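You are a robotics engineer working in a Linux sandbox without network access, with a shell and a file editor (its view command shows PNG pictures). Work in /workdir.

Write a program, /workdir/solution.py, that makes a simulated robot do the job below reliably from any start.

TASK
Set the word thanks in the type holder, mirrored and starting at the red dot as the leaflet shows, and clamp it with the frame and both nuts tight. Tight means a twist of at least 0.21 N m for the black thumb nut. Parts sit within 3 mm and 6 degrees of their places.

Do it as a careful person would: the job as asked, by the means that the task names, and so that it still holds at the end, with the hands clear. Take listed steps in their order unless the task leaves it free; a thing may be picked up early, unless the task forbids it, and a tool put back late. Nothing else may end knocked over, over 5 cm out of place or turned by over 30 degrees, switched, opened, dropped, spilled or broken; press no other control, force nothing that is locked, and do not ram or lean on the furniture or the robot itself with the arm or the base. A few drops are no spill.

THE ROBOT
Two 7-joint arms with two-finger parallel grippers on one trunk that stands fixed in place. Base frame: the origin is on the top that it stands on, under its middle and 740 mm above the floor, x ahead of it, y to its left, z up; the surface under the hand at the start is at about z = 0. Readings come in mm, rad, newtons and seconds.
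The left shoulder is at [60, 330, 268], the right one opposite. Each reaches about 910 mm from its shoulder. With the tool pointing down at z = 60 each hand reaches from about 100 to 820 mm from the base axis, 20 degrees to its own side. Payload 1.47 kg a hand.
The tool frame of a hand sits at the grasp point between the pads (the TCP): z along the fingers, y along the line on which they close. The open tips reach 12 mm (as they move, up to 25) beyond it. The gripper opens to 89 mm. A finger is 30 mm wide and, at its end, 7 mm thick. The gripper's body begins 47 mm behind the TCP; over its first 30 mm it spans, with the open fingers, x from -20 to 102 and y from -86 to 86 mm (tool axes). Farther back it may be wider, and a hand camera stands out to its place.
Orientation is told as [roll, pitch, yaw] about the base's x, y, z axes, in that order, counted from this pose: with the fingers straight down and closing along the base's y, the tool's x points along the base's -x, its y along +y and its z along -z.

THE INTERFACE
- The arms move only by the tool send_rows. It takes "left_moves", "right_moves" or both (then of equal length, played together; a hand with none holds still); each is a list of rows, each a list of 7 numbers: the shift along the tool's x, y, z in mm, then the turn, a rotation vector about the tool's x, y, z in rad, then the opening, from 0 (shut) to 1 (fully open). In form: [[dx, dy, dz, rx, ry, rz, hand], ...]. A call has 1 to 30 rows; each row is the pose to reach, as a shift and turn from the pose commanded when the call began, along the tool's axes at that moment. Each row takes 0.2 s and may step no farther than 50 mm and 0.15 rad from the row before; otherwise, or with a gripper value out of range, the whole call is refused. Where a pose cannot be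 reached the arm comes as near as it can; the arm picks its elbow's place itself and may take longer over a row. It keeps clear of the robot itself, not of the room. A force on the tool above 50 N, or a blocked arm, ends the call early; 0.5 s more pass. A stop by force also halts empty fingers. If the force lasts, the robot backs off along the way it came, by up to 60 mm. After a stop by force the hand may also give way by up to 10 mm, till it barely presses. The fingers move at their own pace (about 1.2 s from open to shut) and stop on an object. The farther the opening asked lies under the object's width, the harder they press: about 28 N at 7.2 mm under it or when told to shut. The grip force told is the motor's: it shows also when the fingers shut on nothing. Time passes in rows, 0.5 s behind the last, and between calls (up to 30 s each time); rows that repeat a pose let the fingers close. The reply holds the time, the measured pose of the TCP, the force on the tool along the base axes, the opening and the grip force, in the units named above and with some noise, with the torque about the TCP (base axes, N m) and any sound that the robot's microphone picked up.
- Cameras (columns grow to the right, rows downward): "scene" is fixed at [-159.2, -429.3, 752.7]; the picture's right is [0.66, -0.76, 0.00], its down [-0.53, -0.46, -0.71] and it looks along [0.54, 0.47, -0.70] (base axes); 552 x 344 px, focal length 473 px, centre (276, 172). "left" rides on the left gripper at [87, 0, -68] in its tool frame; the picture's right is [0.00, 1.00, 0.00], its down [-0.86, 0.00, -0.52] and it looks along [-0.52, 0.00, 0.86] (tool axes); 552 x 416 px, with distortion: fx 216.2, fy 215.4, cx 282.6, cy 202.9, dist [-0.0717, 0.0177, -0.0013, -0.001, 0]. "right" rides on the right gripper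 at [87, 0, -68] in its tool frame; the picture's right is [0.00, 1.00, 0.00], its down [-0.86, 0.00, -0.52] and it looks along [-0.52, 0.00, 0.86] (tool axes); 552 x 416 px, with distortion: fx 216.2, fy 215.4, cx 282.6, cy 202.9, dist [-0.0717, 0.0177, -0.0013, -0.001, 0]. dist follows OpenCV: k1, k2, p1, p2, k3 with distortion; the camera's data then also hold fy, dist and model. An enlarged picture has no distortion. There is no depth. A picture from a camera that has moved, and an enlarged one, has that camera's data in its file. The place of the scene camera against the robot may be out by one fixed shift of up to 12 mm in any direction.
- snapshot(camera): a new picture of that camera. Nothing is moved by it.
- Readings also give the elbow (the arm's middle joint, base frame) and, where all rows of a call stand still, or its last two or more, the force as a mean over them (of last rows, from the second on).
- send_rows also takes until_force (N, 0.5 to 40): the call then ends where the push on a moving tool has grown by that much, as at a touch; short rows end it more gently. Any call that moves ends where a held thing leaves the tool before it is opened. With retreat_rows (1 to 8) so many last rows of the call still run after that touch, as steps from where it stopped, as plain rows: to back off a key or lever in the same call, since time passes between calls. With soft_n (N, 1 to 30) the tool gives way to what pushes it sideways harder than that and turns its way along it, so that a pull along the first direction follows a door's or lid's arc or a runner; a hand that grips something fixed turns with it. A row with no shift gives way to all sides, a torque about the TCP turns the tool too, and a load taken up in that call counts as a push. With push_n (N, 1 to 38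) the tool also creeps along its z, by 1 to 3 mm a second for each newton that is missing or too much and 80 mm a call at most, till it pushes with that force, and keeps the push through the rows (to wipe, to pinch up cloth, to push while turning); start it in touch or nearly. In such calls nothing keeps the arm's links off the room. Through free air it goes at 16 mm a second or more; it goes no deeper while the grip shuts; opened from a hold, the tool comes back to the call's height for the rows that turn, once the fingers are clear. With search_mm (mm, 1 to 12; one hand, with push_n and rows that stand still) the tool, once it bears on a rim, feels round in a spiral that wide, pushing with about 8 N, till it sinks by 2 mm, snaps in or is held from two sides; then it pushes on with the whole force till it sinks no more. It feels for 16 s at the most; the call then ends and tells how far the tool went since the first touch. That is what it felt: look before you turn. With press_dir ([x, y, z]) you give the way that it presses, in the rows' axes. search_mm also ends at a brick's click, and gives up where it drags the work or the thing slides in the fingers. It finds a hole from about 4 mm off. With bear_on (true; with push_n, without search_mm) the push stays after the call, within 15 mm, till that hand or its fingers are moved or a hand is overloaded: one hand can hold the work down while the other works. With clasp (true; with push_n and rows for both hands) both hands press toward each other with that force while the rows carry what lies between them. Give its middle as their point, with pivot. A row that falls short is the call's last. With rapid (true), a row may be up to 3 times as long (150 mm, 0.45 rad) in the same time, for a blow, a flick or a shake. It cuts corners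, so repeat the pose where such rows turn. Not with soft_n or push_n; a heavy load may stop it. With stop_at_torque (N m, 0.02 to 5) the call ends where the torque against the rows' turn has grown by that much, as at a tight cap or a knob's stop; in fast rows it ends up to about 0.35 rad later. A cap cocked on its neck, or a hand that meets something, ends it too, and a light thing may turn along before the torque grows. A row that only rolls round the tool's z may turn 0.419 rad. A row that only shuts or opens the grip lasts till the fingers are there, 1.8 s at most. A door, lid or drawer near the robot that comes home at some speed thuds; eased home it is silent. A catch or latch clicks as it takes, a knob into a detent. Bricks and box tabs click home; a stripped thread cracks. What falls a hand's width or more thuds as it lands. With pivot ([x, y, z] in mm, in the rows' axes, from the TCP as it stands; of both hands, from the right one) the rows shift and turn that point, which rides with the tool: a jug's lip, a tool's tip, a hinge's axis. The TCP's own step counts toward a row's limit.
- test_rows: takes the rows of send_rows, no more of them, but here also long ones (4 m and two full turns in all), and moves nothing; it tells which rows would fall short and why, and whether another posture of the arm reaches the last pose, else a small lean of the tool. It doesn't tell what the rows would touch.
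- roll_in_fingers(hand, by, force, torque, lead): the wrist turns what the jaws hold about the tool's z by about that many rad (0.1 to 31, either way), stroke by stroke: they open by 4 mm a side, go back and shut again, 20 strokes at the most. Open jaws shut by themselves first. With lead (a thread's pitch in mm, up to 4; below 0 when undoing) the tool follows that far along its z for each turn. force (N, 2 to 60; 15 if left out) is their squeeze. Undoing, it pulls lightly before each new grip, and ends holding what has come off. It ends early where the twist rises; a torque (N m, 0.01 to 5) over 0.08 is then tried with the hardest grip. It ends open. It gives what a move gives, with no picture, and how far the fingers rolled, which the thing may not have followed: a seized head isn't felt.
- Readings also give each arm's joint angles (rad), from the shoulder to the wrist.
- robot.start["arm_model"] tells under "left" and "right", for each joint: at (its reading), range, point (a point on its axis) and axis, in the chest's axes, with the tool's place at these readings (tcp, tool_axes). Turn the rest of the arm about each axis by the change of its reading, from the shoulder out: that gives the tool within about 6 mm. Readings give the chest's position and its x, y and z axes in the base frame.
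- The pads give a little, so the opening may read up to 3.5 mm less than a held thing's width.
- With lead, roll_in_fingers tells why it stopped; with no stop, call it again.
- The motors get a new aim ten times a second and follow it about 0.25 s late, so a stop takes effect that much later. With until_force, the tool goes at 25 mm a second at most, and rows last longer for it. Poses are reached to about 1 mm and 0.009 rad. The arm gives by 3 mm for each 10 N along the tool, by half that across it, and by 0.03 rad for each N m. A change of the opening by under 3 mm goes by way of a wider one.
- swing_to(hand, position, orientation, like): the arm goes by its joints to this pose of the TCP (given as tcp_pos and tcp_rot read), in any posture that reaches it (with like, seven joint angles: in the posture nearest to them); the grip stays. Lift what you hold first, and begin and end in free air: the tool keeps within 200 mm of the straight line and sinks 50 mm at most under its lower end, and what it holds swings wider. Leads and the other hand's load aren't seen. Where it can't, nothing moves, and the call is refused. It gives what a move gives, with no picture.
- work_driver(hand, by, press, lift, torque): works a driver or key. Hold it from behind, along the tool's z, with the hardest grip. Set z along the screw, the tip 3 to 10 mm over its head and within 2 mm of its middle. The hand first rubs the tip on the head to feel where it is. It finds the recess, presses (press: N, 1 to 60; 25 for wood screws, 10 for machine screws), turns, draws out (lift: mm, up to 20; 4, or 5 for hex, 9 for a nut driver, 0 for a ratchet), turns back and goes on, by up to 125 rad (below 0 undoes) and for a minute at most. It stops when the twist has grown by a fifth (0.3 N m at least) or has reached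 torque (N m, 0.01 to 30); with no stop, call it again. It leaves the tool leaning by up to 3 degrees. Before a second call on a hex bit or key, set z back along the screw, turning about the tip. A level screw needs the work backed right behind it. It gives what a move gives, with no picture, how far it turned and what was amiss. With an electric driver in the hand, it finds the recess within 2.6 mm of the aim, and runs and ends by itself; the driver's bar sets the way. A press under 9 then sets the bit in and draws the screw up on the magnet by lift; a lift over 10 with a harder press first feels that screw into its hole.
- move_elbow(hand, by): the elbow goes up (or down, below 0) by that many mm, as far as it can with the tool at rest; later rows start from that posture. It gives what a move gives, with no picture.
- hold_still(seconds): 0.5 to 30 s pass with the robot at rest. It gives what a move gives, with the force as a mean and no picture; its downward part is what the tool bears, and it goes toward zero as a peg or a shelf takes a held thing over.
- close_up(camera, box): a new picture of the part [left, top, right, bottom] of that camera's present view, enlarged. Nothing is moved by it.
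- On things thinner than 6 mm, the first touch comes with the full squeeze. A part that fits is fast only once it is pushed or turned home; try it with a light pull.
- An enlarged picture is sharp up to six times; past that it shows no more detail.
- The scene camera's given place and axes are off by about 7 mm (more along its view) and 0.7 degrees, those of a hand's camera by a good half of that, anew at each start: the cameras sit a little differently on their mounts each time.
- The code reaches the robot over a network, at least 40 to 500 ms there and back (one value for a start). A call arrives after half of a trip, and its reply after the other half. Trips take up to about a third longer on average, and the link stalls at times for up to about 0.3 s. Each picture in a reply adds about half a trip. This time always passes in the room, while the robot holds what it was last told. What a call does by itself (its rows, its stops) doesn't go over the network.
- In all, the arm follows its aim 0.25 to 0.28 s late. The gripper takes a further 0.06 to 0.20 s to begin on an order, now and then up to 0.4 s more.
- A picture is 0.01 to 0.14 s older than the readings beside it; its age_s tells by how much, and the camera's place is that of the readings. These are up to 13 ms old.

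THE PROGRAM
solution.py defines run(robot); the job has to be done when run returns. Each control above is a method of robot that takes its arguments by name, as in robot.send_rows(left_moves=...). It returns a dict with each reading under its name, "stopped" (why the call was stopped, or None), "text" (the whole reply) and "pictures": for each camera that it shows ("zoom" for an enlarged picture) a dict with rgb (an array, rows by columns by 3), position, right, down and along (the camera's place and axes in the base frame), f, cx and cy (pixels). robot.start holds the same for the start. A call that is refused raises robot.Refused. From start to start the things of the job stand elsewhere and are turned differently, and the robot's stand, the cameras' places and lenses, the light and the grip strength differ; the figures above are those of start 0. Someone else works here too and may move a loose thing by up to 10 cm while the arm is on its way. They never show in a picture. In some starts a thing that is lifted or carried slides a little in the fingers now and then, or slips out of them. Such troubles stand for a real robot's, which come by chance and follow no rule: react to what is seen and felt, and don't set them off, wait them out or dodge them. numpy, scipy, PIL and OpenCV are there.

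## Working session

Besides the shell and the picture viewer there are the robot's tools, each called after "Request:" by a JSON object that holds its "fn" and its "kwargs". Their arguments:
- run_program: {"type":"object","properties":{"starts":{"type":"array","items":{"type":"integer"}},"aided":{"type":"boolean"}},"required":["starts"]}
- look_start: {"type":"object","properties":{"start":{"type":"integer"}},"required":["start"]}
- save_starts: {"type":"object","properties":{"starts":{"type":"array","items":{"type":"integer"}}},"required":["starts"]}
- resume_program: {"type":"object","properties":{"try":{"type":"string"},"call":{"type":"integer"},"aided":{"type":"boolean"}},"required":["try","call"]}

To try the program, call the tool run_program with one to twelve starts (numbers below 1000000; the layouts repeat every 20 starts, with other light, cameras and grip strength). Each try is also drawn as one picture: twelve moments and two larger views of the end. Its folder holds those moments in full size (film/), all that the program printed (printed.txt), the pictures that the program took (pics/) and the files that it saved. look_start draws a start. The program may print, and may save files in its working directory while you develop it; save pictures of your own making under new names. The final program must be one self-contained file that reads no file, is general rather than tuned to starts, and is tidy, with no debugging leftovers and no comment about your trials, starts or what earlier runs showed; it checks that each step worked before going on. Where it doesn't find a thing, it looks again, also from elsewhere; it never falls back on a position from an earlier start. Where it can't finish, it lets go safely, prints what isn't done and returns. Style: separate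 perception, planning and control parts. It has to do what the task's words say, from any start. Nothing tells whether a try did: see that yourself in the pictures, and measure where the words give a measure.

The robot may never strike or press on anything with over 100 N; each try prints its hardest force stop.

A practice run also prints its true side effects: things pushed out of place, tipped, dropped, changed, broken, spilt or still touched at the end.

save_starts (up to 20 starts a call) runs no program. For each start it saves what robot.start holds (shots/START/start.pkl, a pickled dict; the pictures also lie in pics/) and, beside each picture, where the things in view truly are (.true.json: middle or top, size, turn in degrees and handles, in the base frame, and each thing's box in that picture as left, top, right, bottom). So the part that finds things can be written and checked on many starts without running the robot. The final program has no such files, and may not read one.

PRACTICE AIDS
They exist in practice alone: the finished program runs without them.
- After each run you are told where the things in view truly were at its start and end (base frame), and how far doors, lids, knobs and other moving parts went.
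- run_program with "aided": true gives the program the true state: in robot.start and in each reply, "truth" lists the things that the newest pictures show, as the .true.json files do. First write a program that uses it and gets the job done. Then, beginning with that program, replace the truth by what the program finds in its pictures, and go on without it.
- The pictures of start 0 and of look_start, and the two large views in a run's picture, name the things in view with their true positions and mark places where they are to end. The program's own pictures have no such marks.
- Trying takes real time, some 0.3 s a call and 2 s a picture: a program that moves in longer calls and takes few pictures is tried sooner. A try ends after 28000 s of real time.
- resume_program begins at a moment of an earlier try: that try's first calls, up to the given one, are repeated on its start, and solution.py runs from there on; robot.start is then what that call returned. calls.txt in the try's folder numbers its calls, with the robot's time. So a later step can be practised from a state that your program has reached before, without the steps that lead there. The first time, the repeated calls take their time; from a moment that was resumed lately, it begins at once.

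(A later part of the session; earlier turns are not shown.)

```bash
cd /workdir; cat src/a_base.py src/b_shapes.py
```

```text
"""Sets the word THANKS in a type holder and clamps it with the frame and two thumb nuts.

Perception fits edge models of the parts to enlarged pictures of the hand cameras.
Planning picks views, grips and paths that the arms reach and that touch nothing else.
Control moves the hands by sight and touch and checks each step before the next one.
Lengths are in mm, forces in N; poses are 4 x 4 matrices in the base frame.
"""
import copy
import heapq
import itertools
from collections import Counter
from contextlib import suppress
from dataclasses import dataclass
from functools import cached_property, lru_cache, partial
from operator import itemgetter

import cv2
import numpy as np
from scipy.spatial import KDTree
from scipy.spatial.transform import Rotation


class Setback(Exception):
    """A step did not work; it may be tried again after a new look."""


class NoWay(Setback):
    """No free way leads to a pose; the hand has not set out."""


# ======================================================================================
# Rigid motions
# ======================================================================================

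def rigid(axes=np.eye(3), origin=(0, 0, 0)):
    pose = np.eye(4)
    pose[:3, :3], pose[:3, 3] = axes, origin
    return pose


def shift(x=0.0, y=0.0, z=0.0):
    return rigid(origin=(x, y, z))


def spin(vector):
    """The rotation matrix of a rotation vector."""
    return cv2.Rodrigues(np.asarray(vector, float))[0]


def turn(axis, degrees):
    return rigid(spin(np.radians(degrees) * np.eye(3)["xyz".index(axis)]))


def yaws(step, span=360):
    return [turn("z", yaw) for yaw in np.arange(0, span, step)]


def inverse(pose):
    return rigid(pose[:3, :3].T, -pose[:3, :3].T @ pose[:3, 3])


def moved(pose, points):
    return np.asarray(points, float) @ pose[:3, :3].T + pose[:3, 3]


def from_step(step):
    """The pose of six numbers: a shift and a rotation vector."""
    return rigid(spin(step[3:]), step[:3])


def to_step(pose):
    return np.r_[pose[:3, 3], Rotation.from_matrix(pose[:3, :3]).as_rotvec()]


def between(first, second, share):
    return first @ from_step(share * to_step(inverse(first) @ second))


def length(vectors):
    return np.linalg.norm(vectors, axis=-1)


def unit(vectors):
    return vectors / (length(vectors)[..., None] + 1e-12)


def angle(first, second):
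    return np.degrees(np.arccos(np.clip(np.dot(first, second), -1, 1)))


def apart(first, second):
    """The distance (mm) and the angle (degrees) between two poses."""
    step = to_step(inverse(first) @ second)
    return length(step[:3]), np.degrees(length(step[3:]))


def near(first, second, distance, degrees):
    return bool(np.all(np.array(apart(first, second)) < (distance, degrees)))


UP = np.array([0.0, 0.0, 1.0])
DOWN = turn("y", 180)  # the tool's axes at orientation zero


def tilt(pose):
    return angle(pose[:3, 2], UP)


def heading(pose):
    """The turn about the vertical that a nearly level pose has."""
    return turn("z", np.degrees(np.arctan2(pose[1, 0], pose[0, 0])))


# ======================================================================================
# The shapes of the parts and of the hand
# ======================================================================================

class Solid:
    """A convex prism over a counter-clockwise polygon."""

    def __init__(self, polygon, bottom, top):
        sides = unit(np.roll(polygon, -1, 0) - polygon)[:, ::-1] * (1, -1)
        self.normals = np.r_[at_height(sides, 0), [UP, -UP]]
        self.offsets = np.r_[(sides * polygon).sum(1), top, -bottom]
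        self.corners = np.r_[at_height(polygon, bottom), at_height(polygon, top)]

    def placed(self, pose):
        solid = copy.copy(self)
        solid.normals, solid.corners = self.normals @ pose[:3, :3].T, moved(pose, self.corners)
        solid.offsets = self.offsets + solid.normals @ pose[:3, 3]
        return solid

    def heights(self, points):
        """For each point, how far it lies outside each face."""
        return (self.normals @ points.T).T - self.offsets

    def distance(self, points):
        return self.heights(points).max(-1)

    def hides(self, points, eye, margin):
        """Which of the points cannot be seen from the eye."""
        heights = self.heights(points)
        rates = self.heights(eye) - heights
        crossings = (margin - heights) / np.where(rates == 0, 1e-9, rates)
        enters = np.where(rates < 0, crossings, 0).max(1).clip(0)
        return enters < np.where(rates >= 0, crossings, 1).min(1).clip(max=1)

    def cloud(self):
        """Points on the solid's skin."""
        spacing = np.clip(np.ptp(self.corners, axis=0).max() / 8, 4, 12)
        spans = zip(self.corners.min(0), self.corners.max(0))
        points = grid(*(np.linspace(a, b, int((b - a) / spacing) + 2) for a, b in spans))
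        return np.r_[self.corners, points[abs(self.distance(points) + 1) < 1.01]]


def grid(*axes):
    return np.stack(np.meshgrid(*axes, indexing="ij"), -1).reshape(-1, len(axes)).astype(float)


def at_height(points, z):
    return np.c_[points, np.full(len(points), float(z))]


def rectangle(half_x, half_y, x=0.0, y=0.0):
    return np.array([(-1, -1), (1, -1), (1, 1), (-1, 1)]) * (half_x, half_y) + (x, y)


def ring(radius, sides, x=0.0, y=0.0):
    angles = (np.arange(sides) + 0.5) * 2 * np.pi / sides
    return np.c_[x + radius * np.cos(angles), y + radius * np.sin(angles)]


def edge(start, end, spacing, outward=UP, rounding=0.0, crease=1.0):
    """Samples of an edge: place, direction, outward diagonal, radius of its rounding and
    its weight where it shows as a crease rather than as an outline."""
    start, end = np.array(start, float), np.array(end, float)
    count = max(1, round(length(end - start) / spacing))
    places = start + (np.arange(count)[:, None] + 0.8) / (count + 0.6) * (end - start)
    return np.c_[places, np.tile(np.r_[unit(end - start), outward, rounding, crease], (count, 1))]


def rim(polygon, z, spacings, rounding=0.0, crease=1.0, facing=1):
    """The edges round a level face; a clockwise polygon is a hole."""
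    corners = at_height(polygon, z)
    return np.vstack([edge(a, b, spacing, unit(np.cross(unit(b - a), UP) + facing * UP), rounding, crease)
                      for a, b, spacing in zip(corners, np.roll(corners, -1, 0), np.resize(spacings, len(corners)))])


def uprights(polygon, bottom, top, spacing, rounding=0.0, crease=0.3):
    outward = unit(unit(polygon - np.roll(polygon, 1, 0)) + unit(polygon - np.roll(polygon, -1, 0)))
    return np.vstack([edge((*corner, bottom), (*corner, top), spacing, (*out, 0), rounding, crease)
                      for corner, out in zip(polygon, outward)])


class Shape:
    """A part in its own frame: solids, edges to fit, dabs of colour (name, places, normal)
    and the number of turns about z in which it looks the same."""

    def __init__(self, name, solids, edges=(), dabs=(), symmetry=1):
        self.name, self.solids, self.dabs, self.symmetry = name, solids, dabs, symmetry
        self.edges = np.vstack([np.zeros((0, 11)), *edges])
        corners = np.vstack([solid.corners for solid in solids] or [self.edges[:, :3]])
        self.corners = grid(*zip(corners.min(0), corners.max(0)))
        self.middle = self.corners.mean(0)
        self.radius = length(self.corners[0] - self.middle)

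    @cached_property
    def cloud(self):
        return np.vstack([solid.cloud() for solid in self.solids])


@dataclass(eq=False)
class Part:
    """A shape at a pose."""

    shape: Shape
    pose: np.ndarray

    @property
    def middle(self):
        return moved(self.pose, self.shape.middle)

    @property
    def corners(self):
        return moved(self.pose, self.shape.corners)

    @property
    def cloud(self):
        return moved(self.pose, self.shape.cloud)

    @property
    def lowest(self):
        return self.cloud[:, 2].min()

    def distance(self, points):
        local = moved(inverse(self.pose), points)
        return np.min([solid.distance(local) for solid in self.shape.solids], 0)

    def hides(self, points, eye, margin):
        back = inverse(self.pose)
        points, eye = moved(back, points), moved(back, eye)
        return np.any([solid.hides(points, eye, margin) for solid in self.shape.solids], 0)

    def carried(self, motion):
        return Part(self.shape, motion @ self.pose)

    def twins(self):
        """The same part in each of its equivalent poses."""
        return [Part(self.shape, self.pose @ yaw) for yaw in yaws(360 / self.shape.symmetry)]


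def most_like(pose, parts):
    """The part that is turned the least from a pose."""
    return min(parts, key=lambda part: apart(part.pose, pose)[1])


def clearance(body, obstacles):
    """The least distance of a body from the table and the obstacles, up to 30 mm."""
    points = body.cloud
    least = min(30.0, points[:, 2].min())
    for obstacle in obstacles:
        close = points[length(points - obstacle.middle) < obstacle.shape.radius + 30]
        least = obstacle.distance(close).min(initial=least)
    return least


def joined(name, parts):
    """One shape made of several parts."""
    edges = []
    for part in parts:
        places, along, outward, rest = np.split(part.shape.edges, (3, 6, 9), 1)
        edges.append(np.c_[moved(part.pose, places), along @ part.pose[:3, :3].T, outward @ part.pose[:3, :3].T, rest])
    return Shape(name, [solid.placed(part.pose) for part in parts for solid in part.shape.solids], edges)


# A type: x across the letter, y toward the letter's top, z from its foot to its face.
WORD = "THANKS"
TYPE_WIDTH = dict(T=18.0, H=24.0, A=22.5, N=21.0, K=19.5, S=16.5)
TYPE_DEPTH, TYPE_HEIGHT, LETTER_HEIGHT = 22.0, 34.0, 35.2
FOOT_DEPTH, FOOT_HEIGHT = 32.0, 12.0
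STROKE_RADIUS = 1.39
S_BOW = [(-4.1, 5.9), (-2.3, 7.3), (0, 7.75), (2.4, 7.25), (4.1, 5.8), (4.7, 3.8), (3.95, 1.8), (2, 0.45)]
STROKES = dict(
    T=[[(-6.5, 7.7), (6.5, 7.7)], [(0, 7.7), (0, -7.7)]],
    H=[[(-8.5, -7.7), (-8.5, 7.7)], [(8.5, -7.7), (8.5, 7.7)], [(-8.5, 0), (8.5, 0)]],
    A=[[(-7.7, -7.7), (0, 7.7), (7.7, -7.7)], [(-5, -2.4), (5, -2.4)]],
    N=[[(-7, 7.7), (-7, -7.7), (7, 7.7), (7, -7.7)]],
    K=[[(6.25, 7.7), (6.25, -7.7)], [(6.25, -1.4), (-6.25, 7.7)], [(1.9, 1.8), (-6.25, -7.7)]],
    S=[S_BOW + [(-x, -y) for x, y in S_BOW[::-1]]])


def type_shape(letter):
    half = TYPE_WIDTH[letter] / 2
    body, foot = rectangle(half, TYPE_DEPTH / 2), rectangle(half, FOOT_DEPTH / 2)
    strokes = [at_height(np.array(pair), LETTER_HEIGHT)
               for line in STROKES[letter] for pair in zip(line, line[1:])]

    def off_strokes(points):
        return np.min([length((points - a - np.outer(((points - a) @ (b - a) / length(b - a) ** 2)
                                                     .clip(0, 1), b - a))[:, :2]) for a, b in strokes], 0)

    outline = np.vstack([edge(a + side, b + side, 1.2) for a, b in strokes
                         for side in np.outer((-1, 1), np.cross(unit(b - a), UP)) * STROKE_RADIUS])
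    face = grid(np.arange(1.2 - half, half - 1, 1.2), np.arange(-9.6, 10, 1.2), [LETTER_HEIGHT])
    dabs = [("cream", face[off_strokes(face) < 0.8], UP),
            ("black", face[off_strokes(face) > 2.4][::2] - (0, 0, 0.6), UP),
            ("brass", grid((-6, -2, 2, 6), np.arange(-14, 15, 4), [0]), -UP)]
    for side in (-1, 1):
        dabs += [("brass", grid([side * half], (-8, -3, 3, 8), np.arange(3, 32, 4)), (side, 0, 0)),
                 ("brass", grid((-6, -2, 2, 6), [side * TYPE_DEPTH / 2], (16, 21, 26, 31)), (0, side, 0))]
    edges = [outline[off_strokes(outline[:, :3]) > STROKE_RADIUS - 0.1],
             rim(body, TYPE_HEIGHT, 2, 0.5), uprights(body, FOOT_HEIGHT, TYPE_HEIGHT, 2, 0.5),
             rim(foot, FOOT_HEIGHT, 2, 0.5, 0.3), uprights(foot, 0, FOOT_HEIGHT, 2, 0.5),
             rim(foot, 0, 2, 0.5, 0.3, facing=-1)]
    return Shape(f"letter {letter}", [Solid(body, 0, TYPE_HEIGHT), Solid(foot, 0, FOOT_HEIGHT)], edges, dabs,
                 symmetry=2 if letter in "HNS" else 1)


# The holder: x toward the end with the red dot, y toward the letters' tops, z from its underside.
PLATE_TOP, WALL_TOP, BOSS_TOP, STUD_TOP, STUD_X = 12.0, 20.0, 24.0, 43.0, 100.0
RED_DOT = np.array([52.3, -26.0, 12.3])
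POCKET_LENGTH = 123.1


def holder_shape():
    edges = [rim(rectangle(119.5, 29.5), PLATE_TOP, 4), rim(rectangle(67.2, 21.2), WALL_TOP, 4),
             rim(rectangle(63.3, 18), WALL_TOP, 2.5),
             rim(rectangle(POCKET_LENGTH / 2, 16.25)[::-1], WALL_TOP - 1.75, 3, crease=0.3)]
    solids = [Solid(rectangle(120, 30), 0, PLATE_TOP)]
    for side in (-1, 1):
        x = side * STUD_X
        edges += [rim(ring(11.65, 36, x), BOSS_TOP, 3), rim(ring(2, 24, x), STUD_TOP, 3)]
        solids += [Solid(ring(12, 12, x), 0, BOSS_TOP), Solid(ring(3.2, 8, x), 0, STUD_TOP),
                   Solid(rectangle(67.5, 1.6, y=side * 19.9), 0, WALL_TOP),
                   Solid(rectangle(1.95, 21.5, x=side * 65.55), 0, WALL_TOP)]
    return Shape("holder", solids, edges, [("steel", grid(np.arange(-80, 81, 10), (-26, 26), [PLATE_TOP]), UP)])


FRAME_WIDTH, FRAME_HEIGHT = 44.0, 5.0


def frame_shape():
    outer, window = rectangle(118, FRAME_WIDTH / 2), rectangle(62.8, 12)[::-1]
    edges, solids = [], []
    for polygon in (outer, window, ring(3.7, 60, -STUD_X)[::-1], ring(3.7, 60, STUD_X)[::-1]):
        edges += [rim(polygon, FRAME_HEIGHT, (4, 0.6), 0.4, 0.3), rim(polygon, 0, (4, 0.6), 0.4, 0.2, facing=-1)]
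    for side in (-1, 1):
        solids += [Solid(rectangle(118, 5, y=side * 17), 0, FRAME_HEIGHT),
                   Solid(rectangle(27.6, 22, x=side * 90.4), 0, FRAME_HEIGHT)]
    ends = np.outer((-1, 1), (64.8, 94.3, 105.7, 116)).ravel()
    dabs = [("blue", grid(np.arange(-110, 111, 20), (-17, 17), [FRAME_HEIGHT]), UP),
            ("blue", grid(ends, (-1.5, -0.5, 0.5, 1.5), [FRAME_HEIGHT]), UP)]
    return Shape("frame", solids, edges, dabs, symmetry=2)


NUT_FLATS, NUT_HEIGHT, COLLAR_HEIGHT = 27.1, 14.0, 3.0
THREAD_LENGTH, THREAD_PITCH = 6.0, 1.0  # above its thread a nut slides freely on the stud


def nut_shape():
    outer, collar, bore = ring(NUT_FLATS / 2 / np.cos(np.pi / 12), 12), ring(10, 24), ring(3.3, 12)[::-1]
    edges = [rim(outer, NUT_HEIGHT, 1.5, 0.8, 0.4), uprights(outer, 4, NUT_HEIGHT - 1, 1.5, crease=0),
             rim(bore, NUT_HEIGHT - 0.3, 2, crease=0.7), rim(outer, COLLAR_HEIGHT, 2, 0.8, 0.4, facing=-1),
             rim(collar, 0, 2.5, crease=0.4, facing=-1)]
    dabs = [("black", at_height(ring(9, 12), z), normal) for z, normal in ((0, -UP), (NUT_HEIGHT, UP))]
    dabs += [("black", np.array([(*corner, 7.0)]), unit(np.r_[corner, 0])) for corner in outer]
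    solids = [Solid(outer, COLLAR_HEIGHT, NUT_HEIGHT), Solid(collar, 0, NUT_HEIGHT)]
    return Shape("nut", solids, edges, dabs, symmetry=12)


BOARD_HALF, BOARD_TOP, RAIL_TOP = np.array([145.0, 300.0]), 8.0, 18.0


def board_shape():
    outline = rectangle(*BOARD_HALF)
    return Shape("board", [Solid(outline, 0, BOARD_TOP)], [rim(outline, BOARD_TOP, 8)])


def surroundings_shape():
    """Round the board: the frame's rails, the leaflet, two walls and the wall shelves."""
    leaflet = Solid(rectangle(60, 310, x=60), -50, 290).placed(shift(x=158) @ turn("y", 18))
    solids = [leaflet, Solid(rectangle(50, 900, x=410), 0, 900), Solid(rectangle(900, 50, y=-670), 0, 900)]
    for side in (-1, 1):
        solids += [Solid(rectangle(37, 6, 85, side * 60), 0, RAIL_TOP),
                   Solid(rectangle(140, 200, 240, side * 525), 310, 520)]
    return Shape("surroundings", solids)


TYPES = {letter: type_shape(letter) for letter in WORD}
HOLDER, FRAME, NUT = holder_shape(), frame_shape(), nut_shape()
BOARD, SURROUNDINGS = board_shape(), surroundings_shape()

# Where the parts belong, in the holder's frame.
ROW_LENGTH = sum(TYPE_WIDTH.values())
LETTER_SEATS = [Part(TYPES[letter], shift(ROW_LENGTH / 2 - end + TYPE_WIDTH[letter] / 2, 0, PLATE_TOP))
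                for letter, end in zip(WORD, np.cumsum([TYPE_WIDTH[letter] for letter in WORD]))]
FRAME_SEAT = Part(FRAME, shift(z=BOSS_TOP))
NUT_SEATS = [Part(NUT, shift(side * STUD_X, 0, BOSS_TOP + FRAME_HEIGHT)) for side in (1, -1)]
SEATS = [*LETTER_SEATS, FRAME_SEAT, *NUT_SEATS]

FULL_GAP, FINGER_HALF = 89.0, 16.0
FINGER_GAPS = (0, 22, 44.7, 66.6, 88.8)


def tip_reach(gap):
    """How far the finger tips stand beyond the TCP."""
    return float(np.interp(gap, FINGER_GAPS, (24.02, 24.85, 23.19, 19.12, 11.86)))


def finger_outline(gap):
    """The edges of the fingers that the hand's own camera sees against the background."""
    pad, tip = gap / 2 + np.interp(gap, FINGER_GAPS, (-0.92, 0.24, 0.53, 0.71, 0.81)), tip_reach(gap)
    lines = [((14.93, 2.7, 1.27), (14.93, 6.3, 1.27), 0.4), ((14.93, 6.97, 2.3), (14.93, 6.97, 13), 1),
             ((-11, 0, 0), (11, 0, 0), 1.5), ((-15.99, 0, 6), (-15.99, 0, 35), 1.5)]
    if gap < 30:
        lines += [((6.65, 10, 10.32), (6.65, 13, 10.32), 0.4), ((6.65, 14.09, 11.3), (6.65, 14.09, 25), 1.2)]
    return Shape("fingers", [], [edge(*[(x, side * (pad + out), tip - back) for x, out, back in ends], spacing)
                                 for *ends, spacing in lines for side in (-1, 1)])


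@lru_cache(maxsize=None)
def gripper_shape(gap):
    """The fingers, their links and the gripper's body, in the tool's frame."""
    tip = tip_reach(gap)
    blocks = [(FINGER_HALF, 0, 7.5, 0, 44), (8, 7, 15, 10, 44), (15, 5, 23, 32, 58), (15, 1, 32, 52, 70),
              (15, -5, 42, 62, 100)]
    solids = [Solid(rectangle(half, (far - near) / 2, y=side * (gap + near + far) / 2), tip - top, tip - end)
              for half, near, far, end, top in blocks for side in (-1, 1)]
    solids += [Solid(rectangle(20, 45), -77, -47), Solid(ring(59, 12), -160, -77)]
    return Shape("gripper", solids)


@lru_cache(maxsize=None)
def hand_shape(gap):
    """The gripper with its camera and the wrist."""
    solids = [Solid(rectangle(36, 23, x=78), -105, -72), Solid(rectangle(3, 23, x=103), -72, -55),
              Solid(ring(48, 8), -310, -160)]
    return Shape("hand", gripper_shape(gap).solids + solids)


def stand_shape(shoulders):
    """The trunk and the arms' columns."""
    solids = [Solid(ring(58, 12), 0, 100), Solid(rectangle(45, 22, x=45), 95, 122), Solid(ring(25, 8), 0, 900)]
    for x, y, z in shoulders:
        solids += [Solid(ring(70, 16, x + 10, y), 0, 50), Solid(ring(56, 12, x, y), 0, z + 50)]
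    return Shape("stand", solids)
```

```bash
cd /workdir; cat src/c_see.py
```

```text
# ======================================================================================
# Perception
# ======================================================================================

NOMINAL_MOUNT = shift(86.6, 0, -68.2) @ turn("y", -31.143) @ turn("z", 90)
MOUNT_SPREAD = np.array([10, 10, 10, 0.01, 0.01, 0.01])
EDGE_NOISE = 0.4  # mm per sample, made generous because neighbouring samples err alike
SURE, LIKELY = 0.78, 0.5  # scores
UPRIGHT = 40  # degrees of tilt at most
WORK_MIDDLE = (300, 0)
FREE = np.array([20, 20, 20, 0.5, 0.5, 0.5])
SAME_LEVEL = np.array([20, 20, 0.1, 0.001, 0.001, 0.5])


class Camera:
    """A hand camera's true place on its tool, and the offset of its reported poses."""

    def __init__(self, picture):
        self.lens = np.array([[picture["f"], 0, picture["cx"]],
                              [0, picture.get("fy", picture["f"]), picture["cy"]], [0, 0, 1]])
        self.distortion = np.array(picture.get("dist", np.zeros(5)), float)
        self.size = np.array(picture["rgb"].shape[1::-1])
        self.mount = NOMINAL_MOUNT
        self.offset = np.eye(4)
        self.pairs = []

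    def compare(self, reported, measured):
        """Takes in the tool's pose as a picture tells it and as the arm tells it."""
        self.pairs.append((reported, measured))
        axes = spin(np.mean([to_step(b @ inverse(a))[3:] for a, b in self.pairs], 0))
        self.offset = rigid(axes, np.mean([b[:3, 3] - axes @ a[:3, 3] for a, b in self.pairs], 0))

    def box(self, tool, points, margin):
        """The part of the plain picture that shows these points with a margin (mm)."""
        local = moved(inverse(tool @ self.mount), points)
        local[:, 2] = local[:, 2].clip(20)
        rays = at_height((local[:, :2] / local[:, 2:]).clip(-1.5, 1.5), 1)
        pixels = cv2.projectPoints(rays, np.zeros(3), np.zeros(3), self.lens, self.distortion)[0][:, 0]
        border = margin * self.lens[0, 0] / local[:, 2:]
        low = (pixels - border).min(0).clip(0, self.size - 40)
        high = (pixels + border).max(0).clip(low + 40, self.size)
        return [int(value) for value in (*low, *high)]


class View:
    """An enlarged picture of a hand camera."""

    def __init__(self, picture, camera, gap):
        self.camera, self.gap = camera, gap
        self.focal, self.centre = picture["f"], np.array([picture["cx"], picture["cy"]])
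        axes = Rotation.from_matrix(np.transpose([picture[key] for key in ("right", "down", "along")]))
        self.reported_tool = rigid(axes.as_matrix(), picture["position"]) @ inverse(NOMINAL_MOUNT)
        self.colours = cv2.GaussianBlur(picture["rgb"].astype(np.float32), (0, 0), 0.8)
        self.brightness = float(np.percentile(self.colours[::4, ::4, 0], 80))
        self.shades = np.log(self.colours + 0.15 * self.brightness + 1)
        self.size = np.array(self.colours.shape[1::-1])

    @property
    def tool(self):
        return self.camera.offset @ self.reported_tool

    @property
    def pose(self):
        return self.tool @ self.camera.mount

    @property
    def eye(self):
        return self.pose[:3, 3]

    def pixels(self, points):
        local = moved(inverse(self.pose), points)
        return local[..., :2] / local[..., 2:].clip(1) * self.focal + self.centre

    def inside(self, pixels):
        return ((pixels > 3) & (pixels < self.size - 4)).all(-1)

    def shows(self, points, others=(), margin=0.5):
        """Which points lie in the picture, hidden neither by the hand nor by other parts."""
        seen, eye = self.inside(self.pixels(points)), self.eye
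        for part in (Part(gripper_shape(round(self.gap)), self.tool), *others):
            seen &= ~part.hides(points, eye, margin)
        return seen


def sample(image, pixels):
    pixels = pixels.astype(np.float32)
    return cv2.remap(image, pixels[..., 0], pixels[..., 1], cv2.INTER_LINEAR, borderMode=cv2.BORDER_REPLICATE)


def ramp(values, zero, one):
    return np.clip((values - zero) / (one - zero), 0, 1)


def likeness(colour, rgb, brightness):
    """From 0 to 1, how much pixels look like one of the parts' colours."""
    red, green, blue = np.moveaxis(rgb + 2.0, -1, 0)
    if colour == "brass":
        glare = ramp(red / min(brightness, 220), 1.0, 1.1)
        return np.maximum(glare, ramp(blue / red, 0.58, 0.38) * ramp(green / red, 0.35, 0.5))
    if colour == "black":
        return ramp(np.maximum(red, blue) / brightness, 0.8, 0.6) * ramp(blue / red, 0.35, 0.48)
    if colour == "cream":
        return ramp(red / brightness, 0.25, 0.45) * ramp(blue / red, 0.3, 0.42)
    if colour == "blue":
        return ramp(blue / red, 1.05, 1.25)
    if colour == "red":
        return ramp(green / red, 0.72, 0.55) * ramp(blue / green, 0.6, 0.8)
    return ramp(blue / red, 0.7, 0.85) * ramp(blue / red, 1.45, 1.25)


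def colour_score(view, part, others=()):
    """The share of a part's visible skin that has its colours."""
    if not part.shape.dabs:
        return 1.0
    eye, values = view.eye, [np.zeros(1)]
    for colour, places, normal in part.shape.dabs:
        points = moved(part.pose, places)
        if unit(eye - points.mean(0)) @ part.pose[:3, :3] @ normal > 0.3:
            points = points[view.shows(points, others) & ~part.hides(points, eye, -0.1)]
            if len(points):
                values.append(likeness(colour, sample(view.colours, view.pixels(points)[None])[0], view.brightness))
    return float(np.concatenate(values).mean())


def facing_edges(part, eye):
    """Places, directions and weights of the edges that a part shows to an eye (own frame)."""
    edges, eye = part.shape.edges, moved(inverse(part.pose), eye)
    places, along, outward = edges[:, :3], edges[:, 3:6], edges[:, 6:9]
    across = np.cross(along, unit(places - eye))
    weights, across = length(across), unit(across)
    agreement = (across * outward).sum(1)
    outline = abs(agreement) > np.where(edges[:, 10] > 0, 0.707, 0.96)
    weights = weights * np.where(outline, 1, edges[:, 10])
    for solid in part.shape.solids:
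        weights[solid.hides(places, eye, -0.03)] = 0
    bulge = np.where(outline[:, None], across * np.sign(agreement)[:, None], outward)
    places = places + edges[:, 9:10] * (bulge - np.sqrt(2) * outward)
    keep = weights > 0.1
    return places[keep], along[keep], weights[keep]


class Matches:
    """For each visible edge sample of a part, the nearby edge in a view, as a plane of sight."""

    LEAST_CONTRAST = 0.02

    def __init__(self, view, part, others, reach):
        places, along, weights = facing_edges(part, view.eye)
        points = moved(part.pose, places)
        seen = view.shows(points, others) if part.shape.solids else view.inside(view.pixels(points))
        self.view, self.places, self.expected = view, places[seen], weights[seen]
        self.weights, self.planes, self.pixel = np.zeros(0), np.zeros((0, 3)), 1.0
        if not seen.any():
            return
        pixels = view.pixels(points[seen])
        tangents = unit(view.pixels(moved(part.pose, self.places + 0.1 * along[seen])) - pixels)
        normals = tangents[:, ::-1] * (1, -1)
        self.pixel = moved(inverse(view.pose), points[seen])[:, 2].mean() / view.focal
        offsets, contrast = self.strongest_steps(pixels, tangents, normals, max(2.0, reach / self.pixel))
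        rays = at_height((pixels + offsets[:, None] * normals - view.centre) / view.focal, 1)
        self.planes = unit(np.cross(rays, at_height(tangents, 0)))
        self.weights = self.expected * ramp(contrast, self.LEAST_CONTRAST, 2.5 * self.LEAST_CONTRAST)

    def strongest_steps(self, pixels, tangents, normals, reach):
        steps = 0.5 * np.arange(-int(2 * reach) - 2, int(2 * reach) + 3)
        lines = pixels[:, None] + steps[None, :, None] * normals[:, None]
        profiles = np.mean([sample(self.view.colours, lines + k * tangents[:, None]) for k in (-2, 0, 2)], 0)
        profiles /= profiles.mean(1, keepdims=True) + 0.15 * self.view.brightness + 1
        slopes = length(profiles[:, 2:] - profiles[:, :-2])
        before, here, after, steps = slopes[:, :-2], slopes[:, 1:-1], slopes[:, 2:], steps[2:-2]
        merit = np.sqrt(here) * (here > before) * (here >= after) * np.exp(-(steps / reach) ** 2)
        best = np.arange(len(pixels)), merit.argmax(1)
        bend = before[best] - 2 * here[best] + after[best] - 1e-9
        fraction = (0.5 * (before[best] - after[best]) / bend).clip(-1, 1)
        return steps[best[1]] + 0.5 * fraction, here[best] * (merit[best] > 0)

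    def misses(self, pose):
        """How far each sample lies off its plane, and how that changes with the pose."""
        relative = inverse(self.view.pose) @ pose
        planes = self.planes @ relative[:3, :3]
        return (moved(relative, self.places) * self.planes).sum(1), np.c_[planes, np.cross(self.places, planes)]

    def share(self, pose):
        """The share of the expected edges that is found in place."""
        close = ramp(abs(self.misses(pose)[0]) / max(0.3, self.pixel), 1.5, 0.8)
        return float(self.weights @ close / (self.expected.sum() + 3))


def align(start, sights, reaches, spread, others=()):
    """The pose near a start that lays the shape of each (view, shape) onto its edges."""
    pose, stiffness = start, (EDGE_NOISE / np.asarray(spread)) ** 2
    for reach in reaches:
        found = [Matches(view, Part(shape, pose), others, reach) for view, shape in sights]
        for _ in range(4):
            curvature, pull = np.diag(stiffness), stiffness * to_step(inverse(start) @ pose)
            for matches in found:
                misses, slopes = matches.misses(pose)
                scale = max(0.15, reach / 3, 0.5 * matches.pixel)
                weights = matches.weights / (1 + (misses / scale) ** 2) / max(1, 2.5 * matches.pixel) ** 2
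                curvature += slopes.T * weights @ slopes
                pull += slopes.T @ (weights * misses)
            pose = pose @ from_step(-np.linalg.solve(curvature, pull))
    return pose


def fit(part, views, reaches=(2, 1.5, 1.2, 0.7, 0.4), spread=FREE, others=()):
    return Part(part.shape, align(part.pose, [(view, part.shape) for view in views], reaches, spread, others))


def score(part, views, others=()):
    """From 0 to 1, how well a part's edges and colours agree with the views."""
    return float(np.mean([Matches(view, part, others, 0.6).share(part.pose) * colour_score(view, part, others)
                          for view in views]))


def edge_maps(view, centre, half, cell, bins):
    """For each direction, how strong an edge the view shows over a level square."""
    steps = np.arange(-half, half + 1) * cell
    pixels = view.pixels(grid(steps, steps, [0]) + centre).reshape(len(steps), len(steps), 2)
    blur = 0.4 * cell * view.focal / length(view.eye - centre)
    flat = sample(cv2.GaussianBlur(view.shades, (0, 0), blur), pixels)
    along_x, along_y = (cv2.Sobel(flat, -1, *order) / 8 for order in ((0, 1), (1, 0)))
    doubled = ((along_x + 1j * along_y) ** 2).sum(-1)
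    strength, phase = view.inside(pixels) * abs(doubled) / (abs(doubled) + 0.04 ** 2), np.angle(doubled)
    return np.float32([cv2.GaussianBlur(strength * (np.cos(phase - 2 * np.pi * k / bins).clip(0) ** 2 - 0.15),
                                        (0, 0), 0.8) for k in range(bins)])


def sweep(views, guesses, radius, cell, peaks=1):
    """Slides each guessed part over a level square; gives (merit, part) for its best places."""
    bins, slide = 12, int(radius / cell)
    centre = np.mean([guess.middle for guess in guesses], 0)
    stretch = np.clip(1.2 / unit(views[0].eye - centre)[2], 1.5, 4) if guesses[0].shape.radius < 30 else 1.5
    half = slide + int(stretch * guesses[0].shape.radius / cell) + 4
    windows = [np.lib.stride_tricks.sliding_window_view(edge_maps(view, centre, half, cell, bins),
                                                        (2 * slide + 1,) * 2, (1, 2)) for view in views]
    eyes, results = [view.eye for view in views], []
    for guess in guesses:
        merits = 0
        for eye, window in zip(eyes, windows):
            places, along, weights = (values[::2] for values in facing_edges(guess, eye))
            rays = moved(guess.pose, np.array([places, places + 0.1 * along])) - eye
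            spots, ahead = (rays * (centre[2] - eye[2]) / rays[..., 2:] + eye - centre)[..., :2]
            normal = np.arctan2(*(ahead - spots).T[::-1]) + np.pi / 2
            cells = (np.round(spots / cell).astype(int) + half - slide).clip(0, 2 * (half - slide))
            patches = window[np.round(normal / np.pi * bins).astype(int) % bins, cells[:, 0], cells[:, 1]]
            merits = merits + np.tensordot(np.float32(weights), patches, 1) / (weights.sum() + 10)
        for _ in range(peaks):
            row, column = np.unravel_index(merits.argmax(), merits.shape)
            results.append((float(merits.max()), guess.carried(shift((row - slide) * cell, (column - slide) * cell))))
            cv2.circle(merits, (int(column), int(row)), int(45 / cell), 0, -1)
    return results


def leaders(candidates, count):
    """The best of (merit, part), leaving out near copies."""
    chosen = []
    for _, part in sorted(candidates, key=lambda candidate: -candidate[0]):
        if not any(near(part.pose, other.pose, 8, 14) for other in chosen):
            chosen.append(part)
        if len(chosen) == count:
            break
    return chosen


def calibrate(finger_views):
    """Finds the camera's place on its tool from views of the fingers."""
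    view = finger_views[0]
    guesses = [Part(finger_outline(view.gap), shift(z=height) @ view.tool) for height in range(-12, 13, 2)]
    fingers = leaders(sweep([view], guesses, 16, 0.4), 1)[0]
    sights = [(view, finger_outline(view.gap)) for view in finger_views]
    view.camera.mount = inverse(align(fingers.pose, sights, (1, 1, 0.6, 0.4), MOUNT_SPREAD)) @ view.pose


def best_of(parts, views, others=()):
    """(score, part) for the part that agrees best with the views."""
    return max(((score(part, views, others), part) for part in parts), key=lambda pair: pair[0])


def find_board(views):
    guesses = [Part(BOARD, shift(*WORK_MIDDLE) @ turn("z", yaw)) for yaw in range(-12, 13)]
    return best_of([fit(part, views, (6, 4, 3, 2), SAME_LEVEL) for part in leaders(sweep(views, guesses, 220, 4), 3)],
                   views)


def spot_bars(views, shape, first):
    """Likely places of the holder or the frame in wide views, level with a first pose and within half a turn of it."""
    guesses = [Part(shape, shift(*WORK_MIDDLE) @ first @ yaw) for yaw in yaws(3, 180)]
    parts = [fit(part, views, (4, 3, 2), SAME_LEVEL) for part in leaders(sweep(views, guesses, 300, 3, 3), 8)]
    return sorted(parts, key=lambda part: -score(part, views))


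def top_view(view, height):
    """Points 2 mm apart at a height over the table, and their colours in a view."""
    points = grid(np.arange(0, 640, 2), np.arange(-640, 640, 2), [height]).reshape(320, 640, 3)
    return points, sample(np.uint8(view.colours), view.pixels(points))


def spot_blue_bars(view, known):
    """Level frames laid over the largest blue patches of a wide view."""
    points, flat = top_view(view, 25)
    blue = likeness("blue", flat, view.brightness) > 0.9
    blue[blue] = view.shows(points[blue], known, 4)
    blue = cv2.morphologyEx(np.uint8(blue), cv2.MORPH_OPEN, np.ones((3, 3)))
    patches = blue * cv2.connectedComponents(cv2.dilate(blue, np.ones((15, 15))))[1]
    for patch, size in Counter(patches[patches > 0]).most_common(2):
        middle, sides, yaw = cv2.minAreaRect(np.float32(points[patches == patch, :2]))
        if size > 300:
            yield Part(FRAME, shift(*middle, 25 - FRAME_HEIGHT) @ turn("z", yaw + 90 * np.argmax(sides)))


def spot_small_things(view, known):
    """Places where a wide view shows a spot that stands out from the surface round it."""
    points, flat = top_view(view, 18)
    ratio = np.log((flat + 12.0) / (cv2.medianBlur(flat, 51) + 12.0))
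    spots = (ratio[..., 2] < -0.6) | (ratio[..., 2] - ratio[..., 0] < -0.35)
    spots = cv2.morphologyEx(np.uint8(spots), cv2.MORPH_CLOSE, np.ones((5, 5)))
    spots[spots > 0] = view.shows(points[spots > 0], known, 4)
    share = cv2.GaussianBlur(np.float32(cv2.morphologyEx(spots, cv2.MORPH_OPEN, np.ones((5, 5)))), (0, 0), 5)
    peaks = (share == cv2.dilate(share, np.ones((15, 15)))) & (share > 0.2)
    return points[peaks][np.argsort(-share[peaks])]


def rested(shape, attitude, place, floor):
    """A part in an attitude with its middle over a place and its lowest corner on the floor."""
    pose = attitude @ shift(*-shape.middle)
    return Part(shape, shift(*place[:2], floor - Part(shape, pose).lowest) @ pose)


def upright_attitudes(shape):
    return yaws(10, 360 / shape.symmetry)


def fallen_attitudes(shape):
    if shape is NUT:
        return [yaw @ turn("x", 90) for yaw in yaws(10)] + [yaw @ turn("x", 180) for yaw in yaws(10, 30)]
    falls = [turn("y", 90), turn("x", 103), turn("x", 180), turn("y", -90), turn("x", -103)]
    return [yaw @ fall for fall in falls[:3 if shape.symmetry == 2 else 5] for yaw in yaws(10)]


def leaning_attitudes(shape):
    """The attitudes in which a part may lie on another or lean against it."""
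    rolls = np.arange(0, 181 if shape.symmetry > 1 else 360, 22.5)
    leans = [turn("x", roll) for roll in rolls]
    if shape is not NUT:
        leans += [lean for roll in rolls if roll % 180 for lean in (turn("y", roll), turn("y", 90) @ turn("z", roll))]
    return [yaw @ lean for lean in leans for yaw in yaws(12)]


def brink(board, place):
    """The point of the board's upper edge next to a place, with x pointing off the board."""
    sides = [board.pose @ turn("z", 90 * k) @ shift(BOARD_HALF[k % 2], 0, BOARD_TOP) for k in range(4)]
    side = max(sides, key=lambda side: moved(inverse(side), place)[0])
    return side @ shift(y=moved(inverse(side), place)[1])


def beyond_board(board, place):
    return moved(inverse(brink(board, place)), place)[0]


def tipped(part, board):
    """A part that stands level with the board's top, tipped over its edge down to the table."""
    hinge = brink(board, part.middle)
    points = moved(inverse(hinge) @ part.pose, part.shape.cloud)
    lean = np.degrees(np.arcsin(BOARD_TOP / points[points[:, 2] < 0.5, 0].max(initial=2 * BOARD_TOP)))
    return Part(part.shape, hinge @ turn("y", lean) @ inverse(hinge) @ part.pose)


def ways_to_rest(shape, attitude, place, board):
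    beyond = beyond_board(board, place)
    ways = [rested(shape, attitude, place, BOARD_TOP * (beyond < 5))]
    if -12 < beyond < 30:
        ways += [tipped(rested(shape, attitude, moved(brink(board, place), (out, 0, 0)), BOARD_TOP), board)
                 for out in (1, 9)]
    return ways


def best_match(views, guesses, radius, others=(), spread=FREE):
    """(score, part) for the best of the guesses after sliding and fitting them."""
    cell = min(1.0, 0.5 + guesses[0].shape.radius / 100)
    parts = leaders(sweep(views, guesses, radius, cell), 3 + len(guesses) // 200)
    parts = [fit(part, views, spread=spread, others=others) for part in parts]
    if guesses[0].shape is FRAME:  # few edges tell its place along its length
        parts += [fit(Part(FRAME, parts[0].pose @ shift(x)), views, (1, 0.7, 0.4), spread, others)
                  for x in range(-5, 6)]
    return best_of(parts, views, others)


def turned_about(part, degrees):
    """The part turned about its own z by each of the angles."""
    return [Part(part.shape, part.pose @ turn("z", yaw)) for yaw in degrees]


def settle_holder(views, rough, board, others=()):
    """(score, part) for the holder near a rough place: on the board, on the table or leaning."""
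    def rests(part):
        level = Part(part.shape, shift(*part.middle[:2], BOARD_TOP) @ heading(part.pose))
        drift = (level.middle - tipped(level, board).middle)[:2]
        return [level, tipped(level.carried(shift(*drift)), board), level.carried(shift(z=-BOARD_TOP))]

    found, beyond = [], [beyond_board(board, place) for place in (rough.middle, *rough.corners)]
    for way in np.flatnonzero([beyond[0] < 15, beyond[0] > -15, min(beyond) > -15]):
        part = best_match(views, turned_about(rests(rough)[way], np.arange(-4, 5)), 10, others, SAME_LEVEL)[1]
        found.append(fit(rests(part)[way], views, (1.2, 0.7, 0.4), SAME_LEVEL, others))
    return best_of(found, views, others)


def seen_in_fingers(view, load):
    """(score, part) for a held part, in the tool's frame. A slide counts only where it fits clearly better."""
    def merit(part):
        step = (part.middle - held.middle) @ view.tool[:3, :3]
        change = length(step) + apart(part.pose, held.pose)[1] / 3
        return score(part, [view]) - abs(step[1]) / 10 - 0.08 * ramp(change, 2, 4)

    def slid(roll):
        slides = [shift(z=15) @ turn("y", roll * 22 / load.shape.radius) @ shift(z=sag - 15) for sag in (0, 4, 8)]
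        return best_match([view], [square.carried(view.tool @ slide) for slide in slides], 8, spread=between_pads)[1]

    square = max(load.twins(), key=lambda twin: abs(twin.pose[1, 1]))
    held = square.carried(view.tool)
    between_pads = np.r_[FREE[:3], np.where(abs(square.pose[1, :3]) > 0.9, FREE[3:], 0.003)]
    starts = [part.carried(shift(*depth * unit(part.middle - view.eye)))
              for part in (held, max(map(slid, range(-32, 33, 8)), key=merit)) for depth in range(-8, 9, 2)]
    part = max((fit(start, [view], (1, 0.7, 0.4), between_pads) for start in starts), key=merit)
    return merit(part), most_like(load.pose, part.carried(inverse(view.tool)).twins())


def dot_redness(view, holder):
    """How red the view is where the holder's dot should be."""
    points = moved(holder.pose, grid(np.arange(-2.5, 3), np.arange(-2.5, 3), [0]) + RED_DOT)
    return float(likeness("red", sample(view.colours, view.pixels(points)[None]), view.brightness).mean())


def grounded(part, eye, supports):
    """One view tells depth and tilt poorly. So a nearly level part is levelled, and a part is slid
    along the line of sight until it rests on a support or the table; None where it nowhere does."""
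    sight = part.middle - eye
    steepest = max((sign * axis for axis in part.pose[:3, :3].T for sign in (1, -1)), key=itemgetter(2))
    if angle(steepest, UP) < 200 / part.shape.radius:
        part = part.carried(rigid(spin(np.cross(steepest, UP)), part.middle) @ shift(*-part.middle))
    shares = np.linspace(-1, 1, 101) * (4 / length(sight) if part.shape is FRAME else 0.05)
    sunk = np.array([clearance(part.carried(shift(*share * sight)), supports) < 0 for share in shares])
    contacts = shares[1:][sunk[1:] > sunk[:-1]]
    return part.carried(shift(*min(contacts, key=abs) * sight)) if len(contacts) else None


def small_guesses(place, eye, scene):
    """Rounds of guesses for a type or nut: upright, fallen, and then in any attitude on other things."""
    shapes = scene.unaccounted()
    for attitudes in (upright_attitudes, fallen_attitudes):
        yield [[way for attitude in attitudes(shape) for way in ways_to_rest(shape, attitude, place, scene.board)]
               for shape in shapes]
    spots = [eye + (place - eye) * (height - eye[2]) / (place - eye)[2] for height in (22, 46, 70)]
    yield [[Part(shape, shift(*spot) @ attitude @ shift(*-shape.middle)) for attitude in leaning_attitudes(shape)]
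           for shape in shapes[:3] for spot in spots]


def frame_guesses(rough):
    """Rounds of guesses for the frame: much like a rough pose, and then leaning in any way."""
    yield [[guess.carried(shift(z=rise)) for guess in turned_about(rough, range(-3, 4)) for rise in (-5, 0, 5)]]
    leans = grid(np.arange(-9, 10, 3), np.arange(-12, 13, 4), np.arange(-70, 71, 14))
    yield [[Part(FRAME, shift(*rough.middle[:2], height) @ heading(rough.pose) @ turn("z", yaw) @ turn("y", pitch)
                 @ turn("x", roll)) for yaw, pitch, roll in leans] for height in (15, 30, 45)]


def recognise(view, rounds, scene):
    """(score, part) for the best match among rounds of guesses; it stops after a round with a sure one."""
    found = []
    for rank, groups in enumerate(rounds):
        for guesses in groups:
            quality, part = best_match([view], guesses, 18, scene.things())
            resting = grounded(part, view.eye, [scene.board, *scene.fixtures, *scene.things()])
            found.append((quality - 0.02 * rank ** 2 - 0.15 * (not resting), resting or part))
        if max(found, key=itemgetter(0))[0] > SURE - 0.06 * rank:
            break
    return max(found, key=itemgetter(0))


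class Scene:
    """What is known of the things on the table."""

    def __init__(self, shoulders):
        self.stand = Part(stand_shape(shoulders), np.eye(4))
        self.board = None
        self.holder = None  # with all that has been set in it
        self.seated = {}  # for each filled seat, the part in the holder's frame
        self.loose = []

    @property
    def fixtures(self):
        return [self.stand] + ([Part(SURROUNDINGS, self.board.pose)] if self.board else [])

    def things(self, but=None):
        return [part for part in (self.holder, *self.loose) if part not in (None, but)]

    def forget(self, part):
        self.loose = [other for other in self.loose if other is not part]

    def replace(self, part, new):
        self.forget(part)
        self.loose.append(new)
        return new

    def assembly(self, but=None):
        """The holder with what has been set in its seats."""
        parts = [part for seat, part in self.seated.items() if seat is not but]
        return Part(joined("holder", [Part(HOLDER, np.eye(4)), *parts]), self.holder.pose)

    def fill(self, seat, part):
        self.seated[seat] = part.carried(inverse(self.holder.pose))
        self.holder = self.assembly()

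    def count(self, shapes):
        return sum(part.shape in shapes for part in (*self.loose, *self.seated))

    def unaccounted(self):
        """The small shapes that a newly seen thing may have. Only an upright letter is surely read."""
        read = [part.shape for part in (*self.loose, *self.seated) if tilt(part.pose) < UPRIGHT]
        return [NUT] * (self.count([NUT]) < 2) + [shape for shape in TYPES.values() if shape not in read]

    def contents(self):
        """The types and nuts in the holder."""
        return [part.carried(self.holder.pose) for part in self.seated.values() if part.shape is not FRAME]
```

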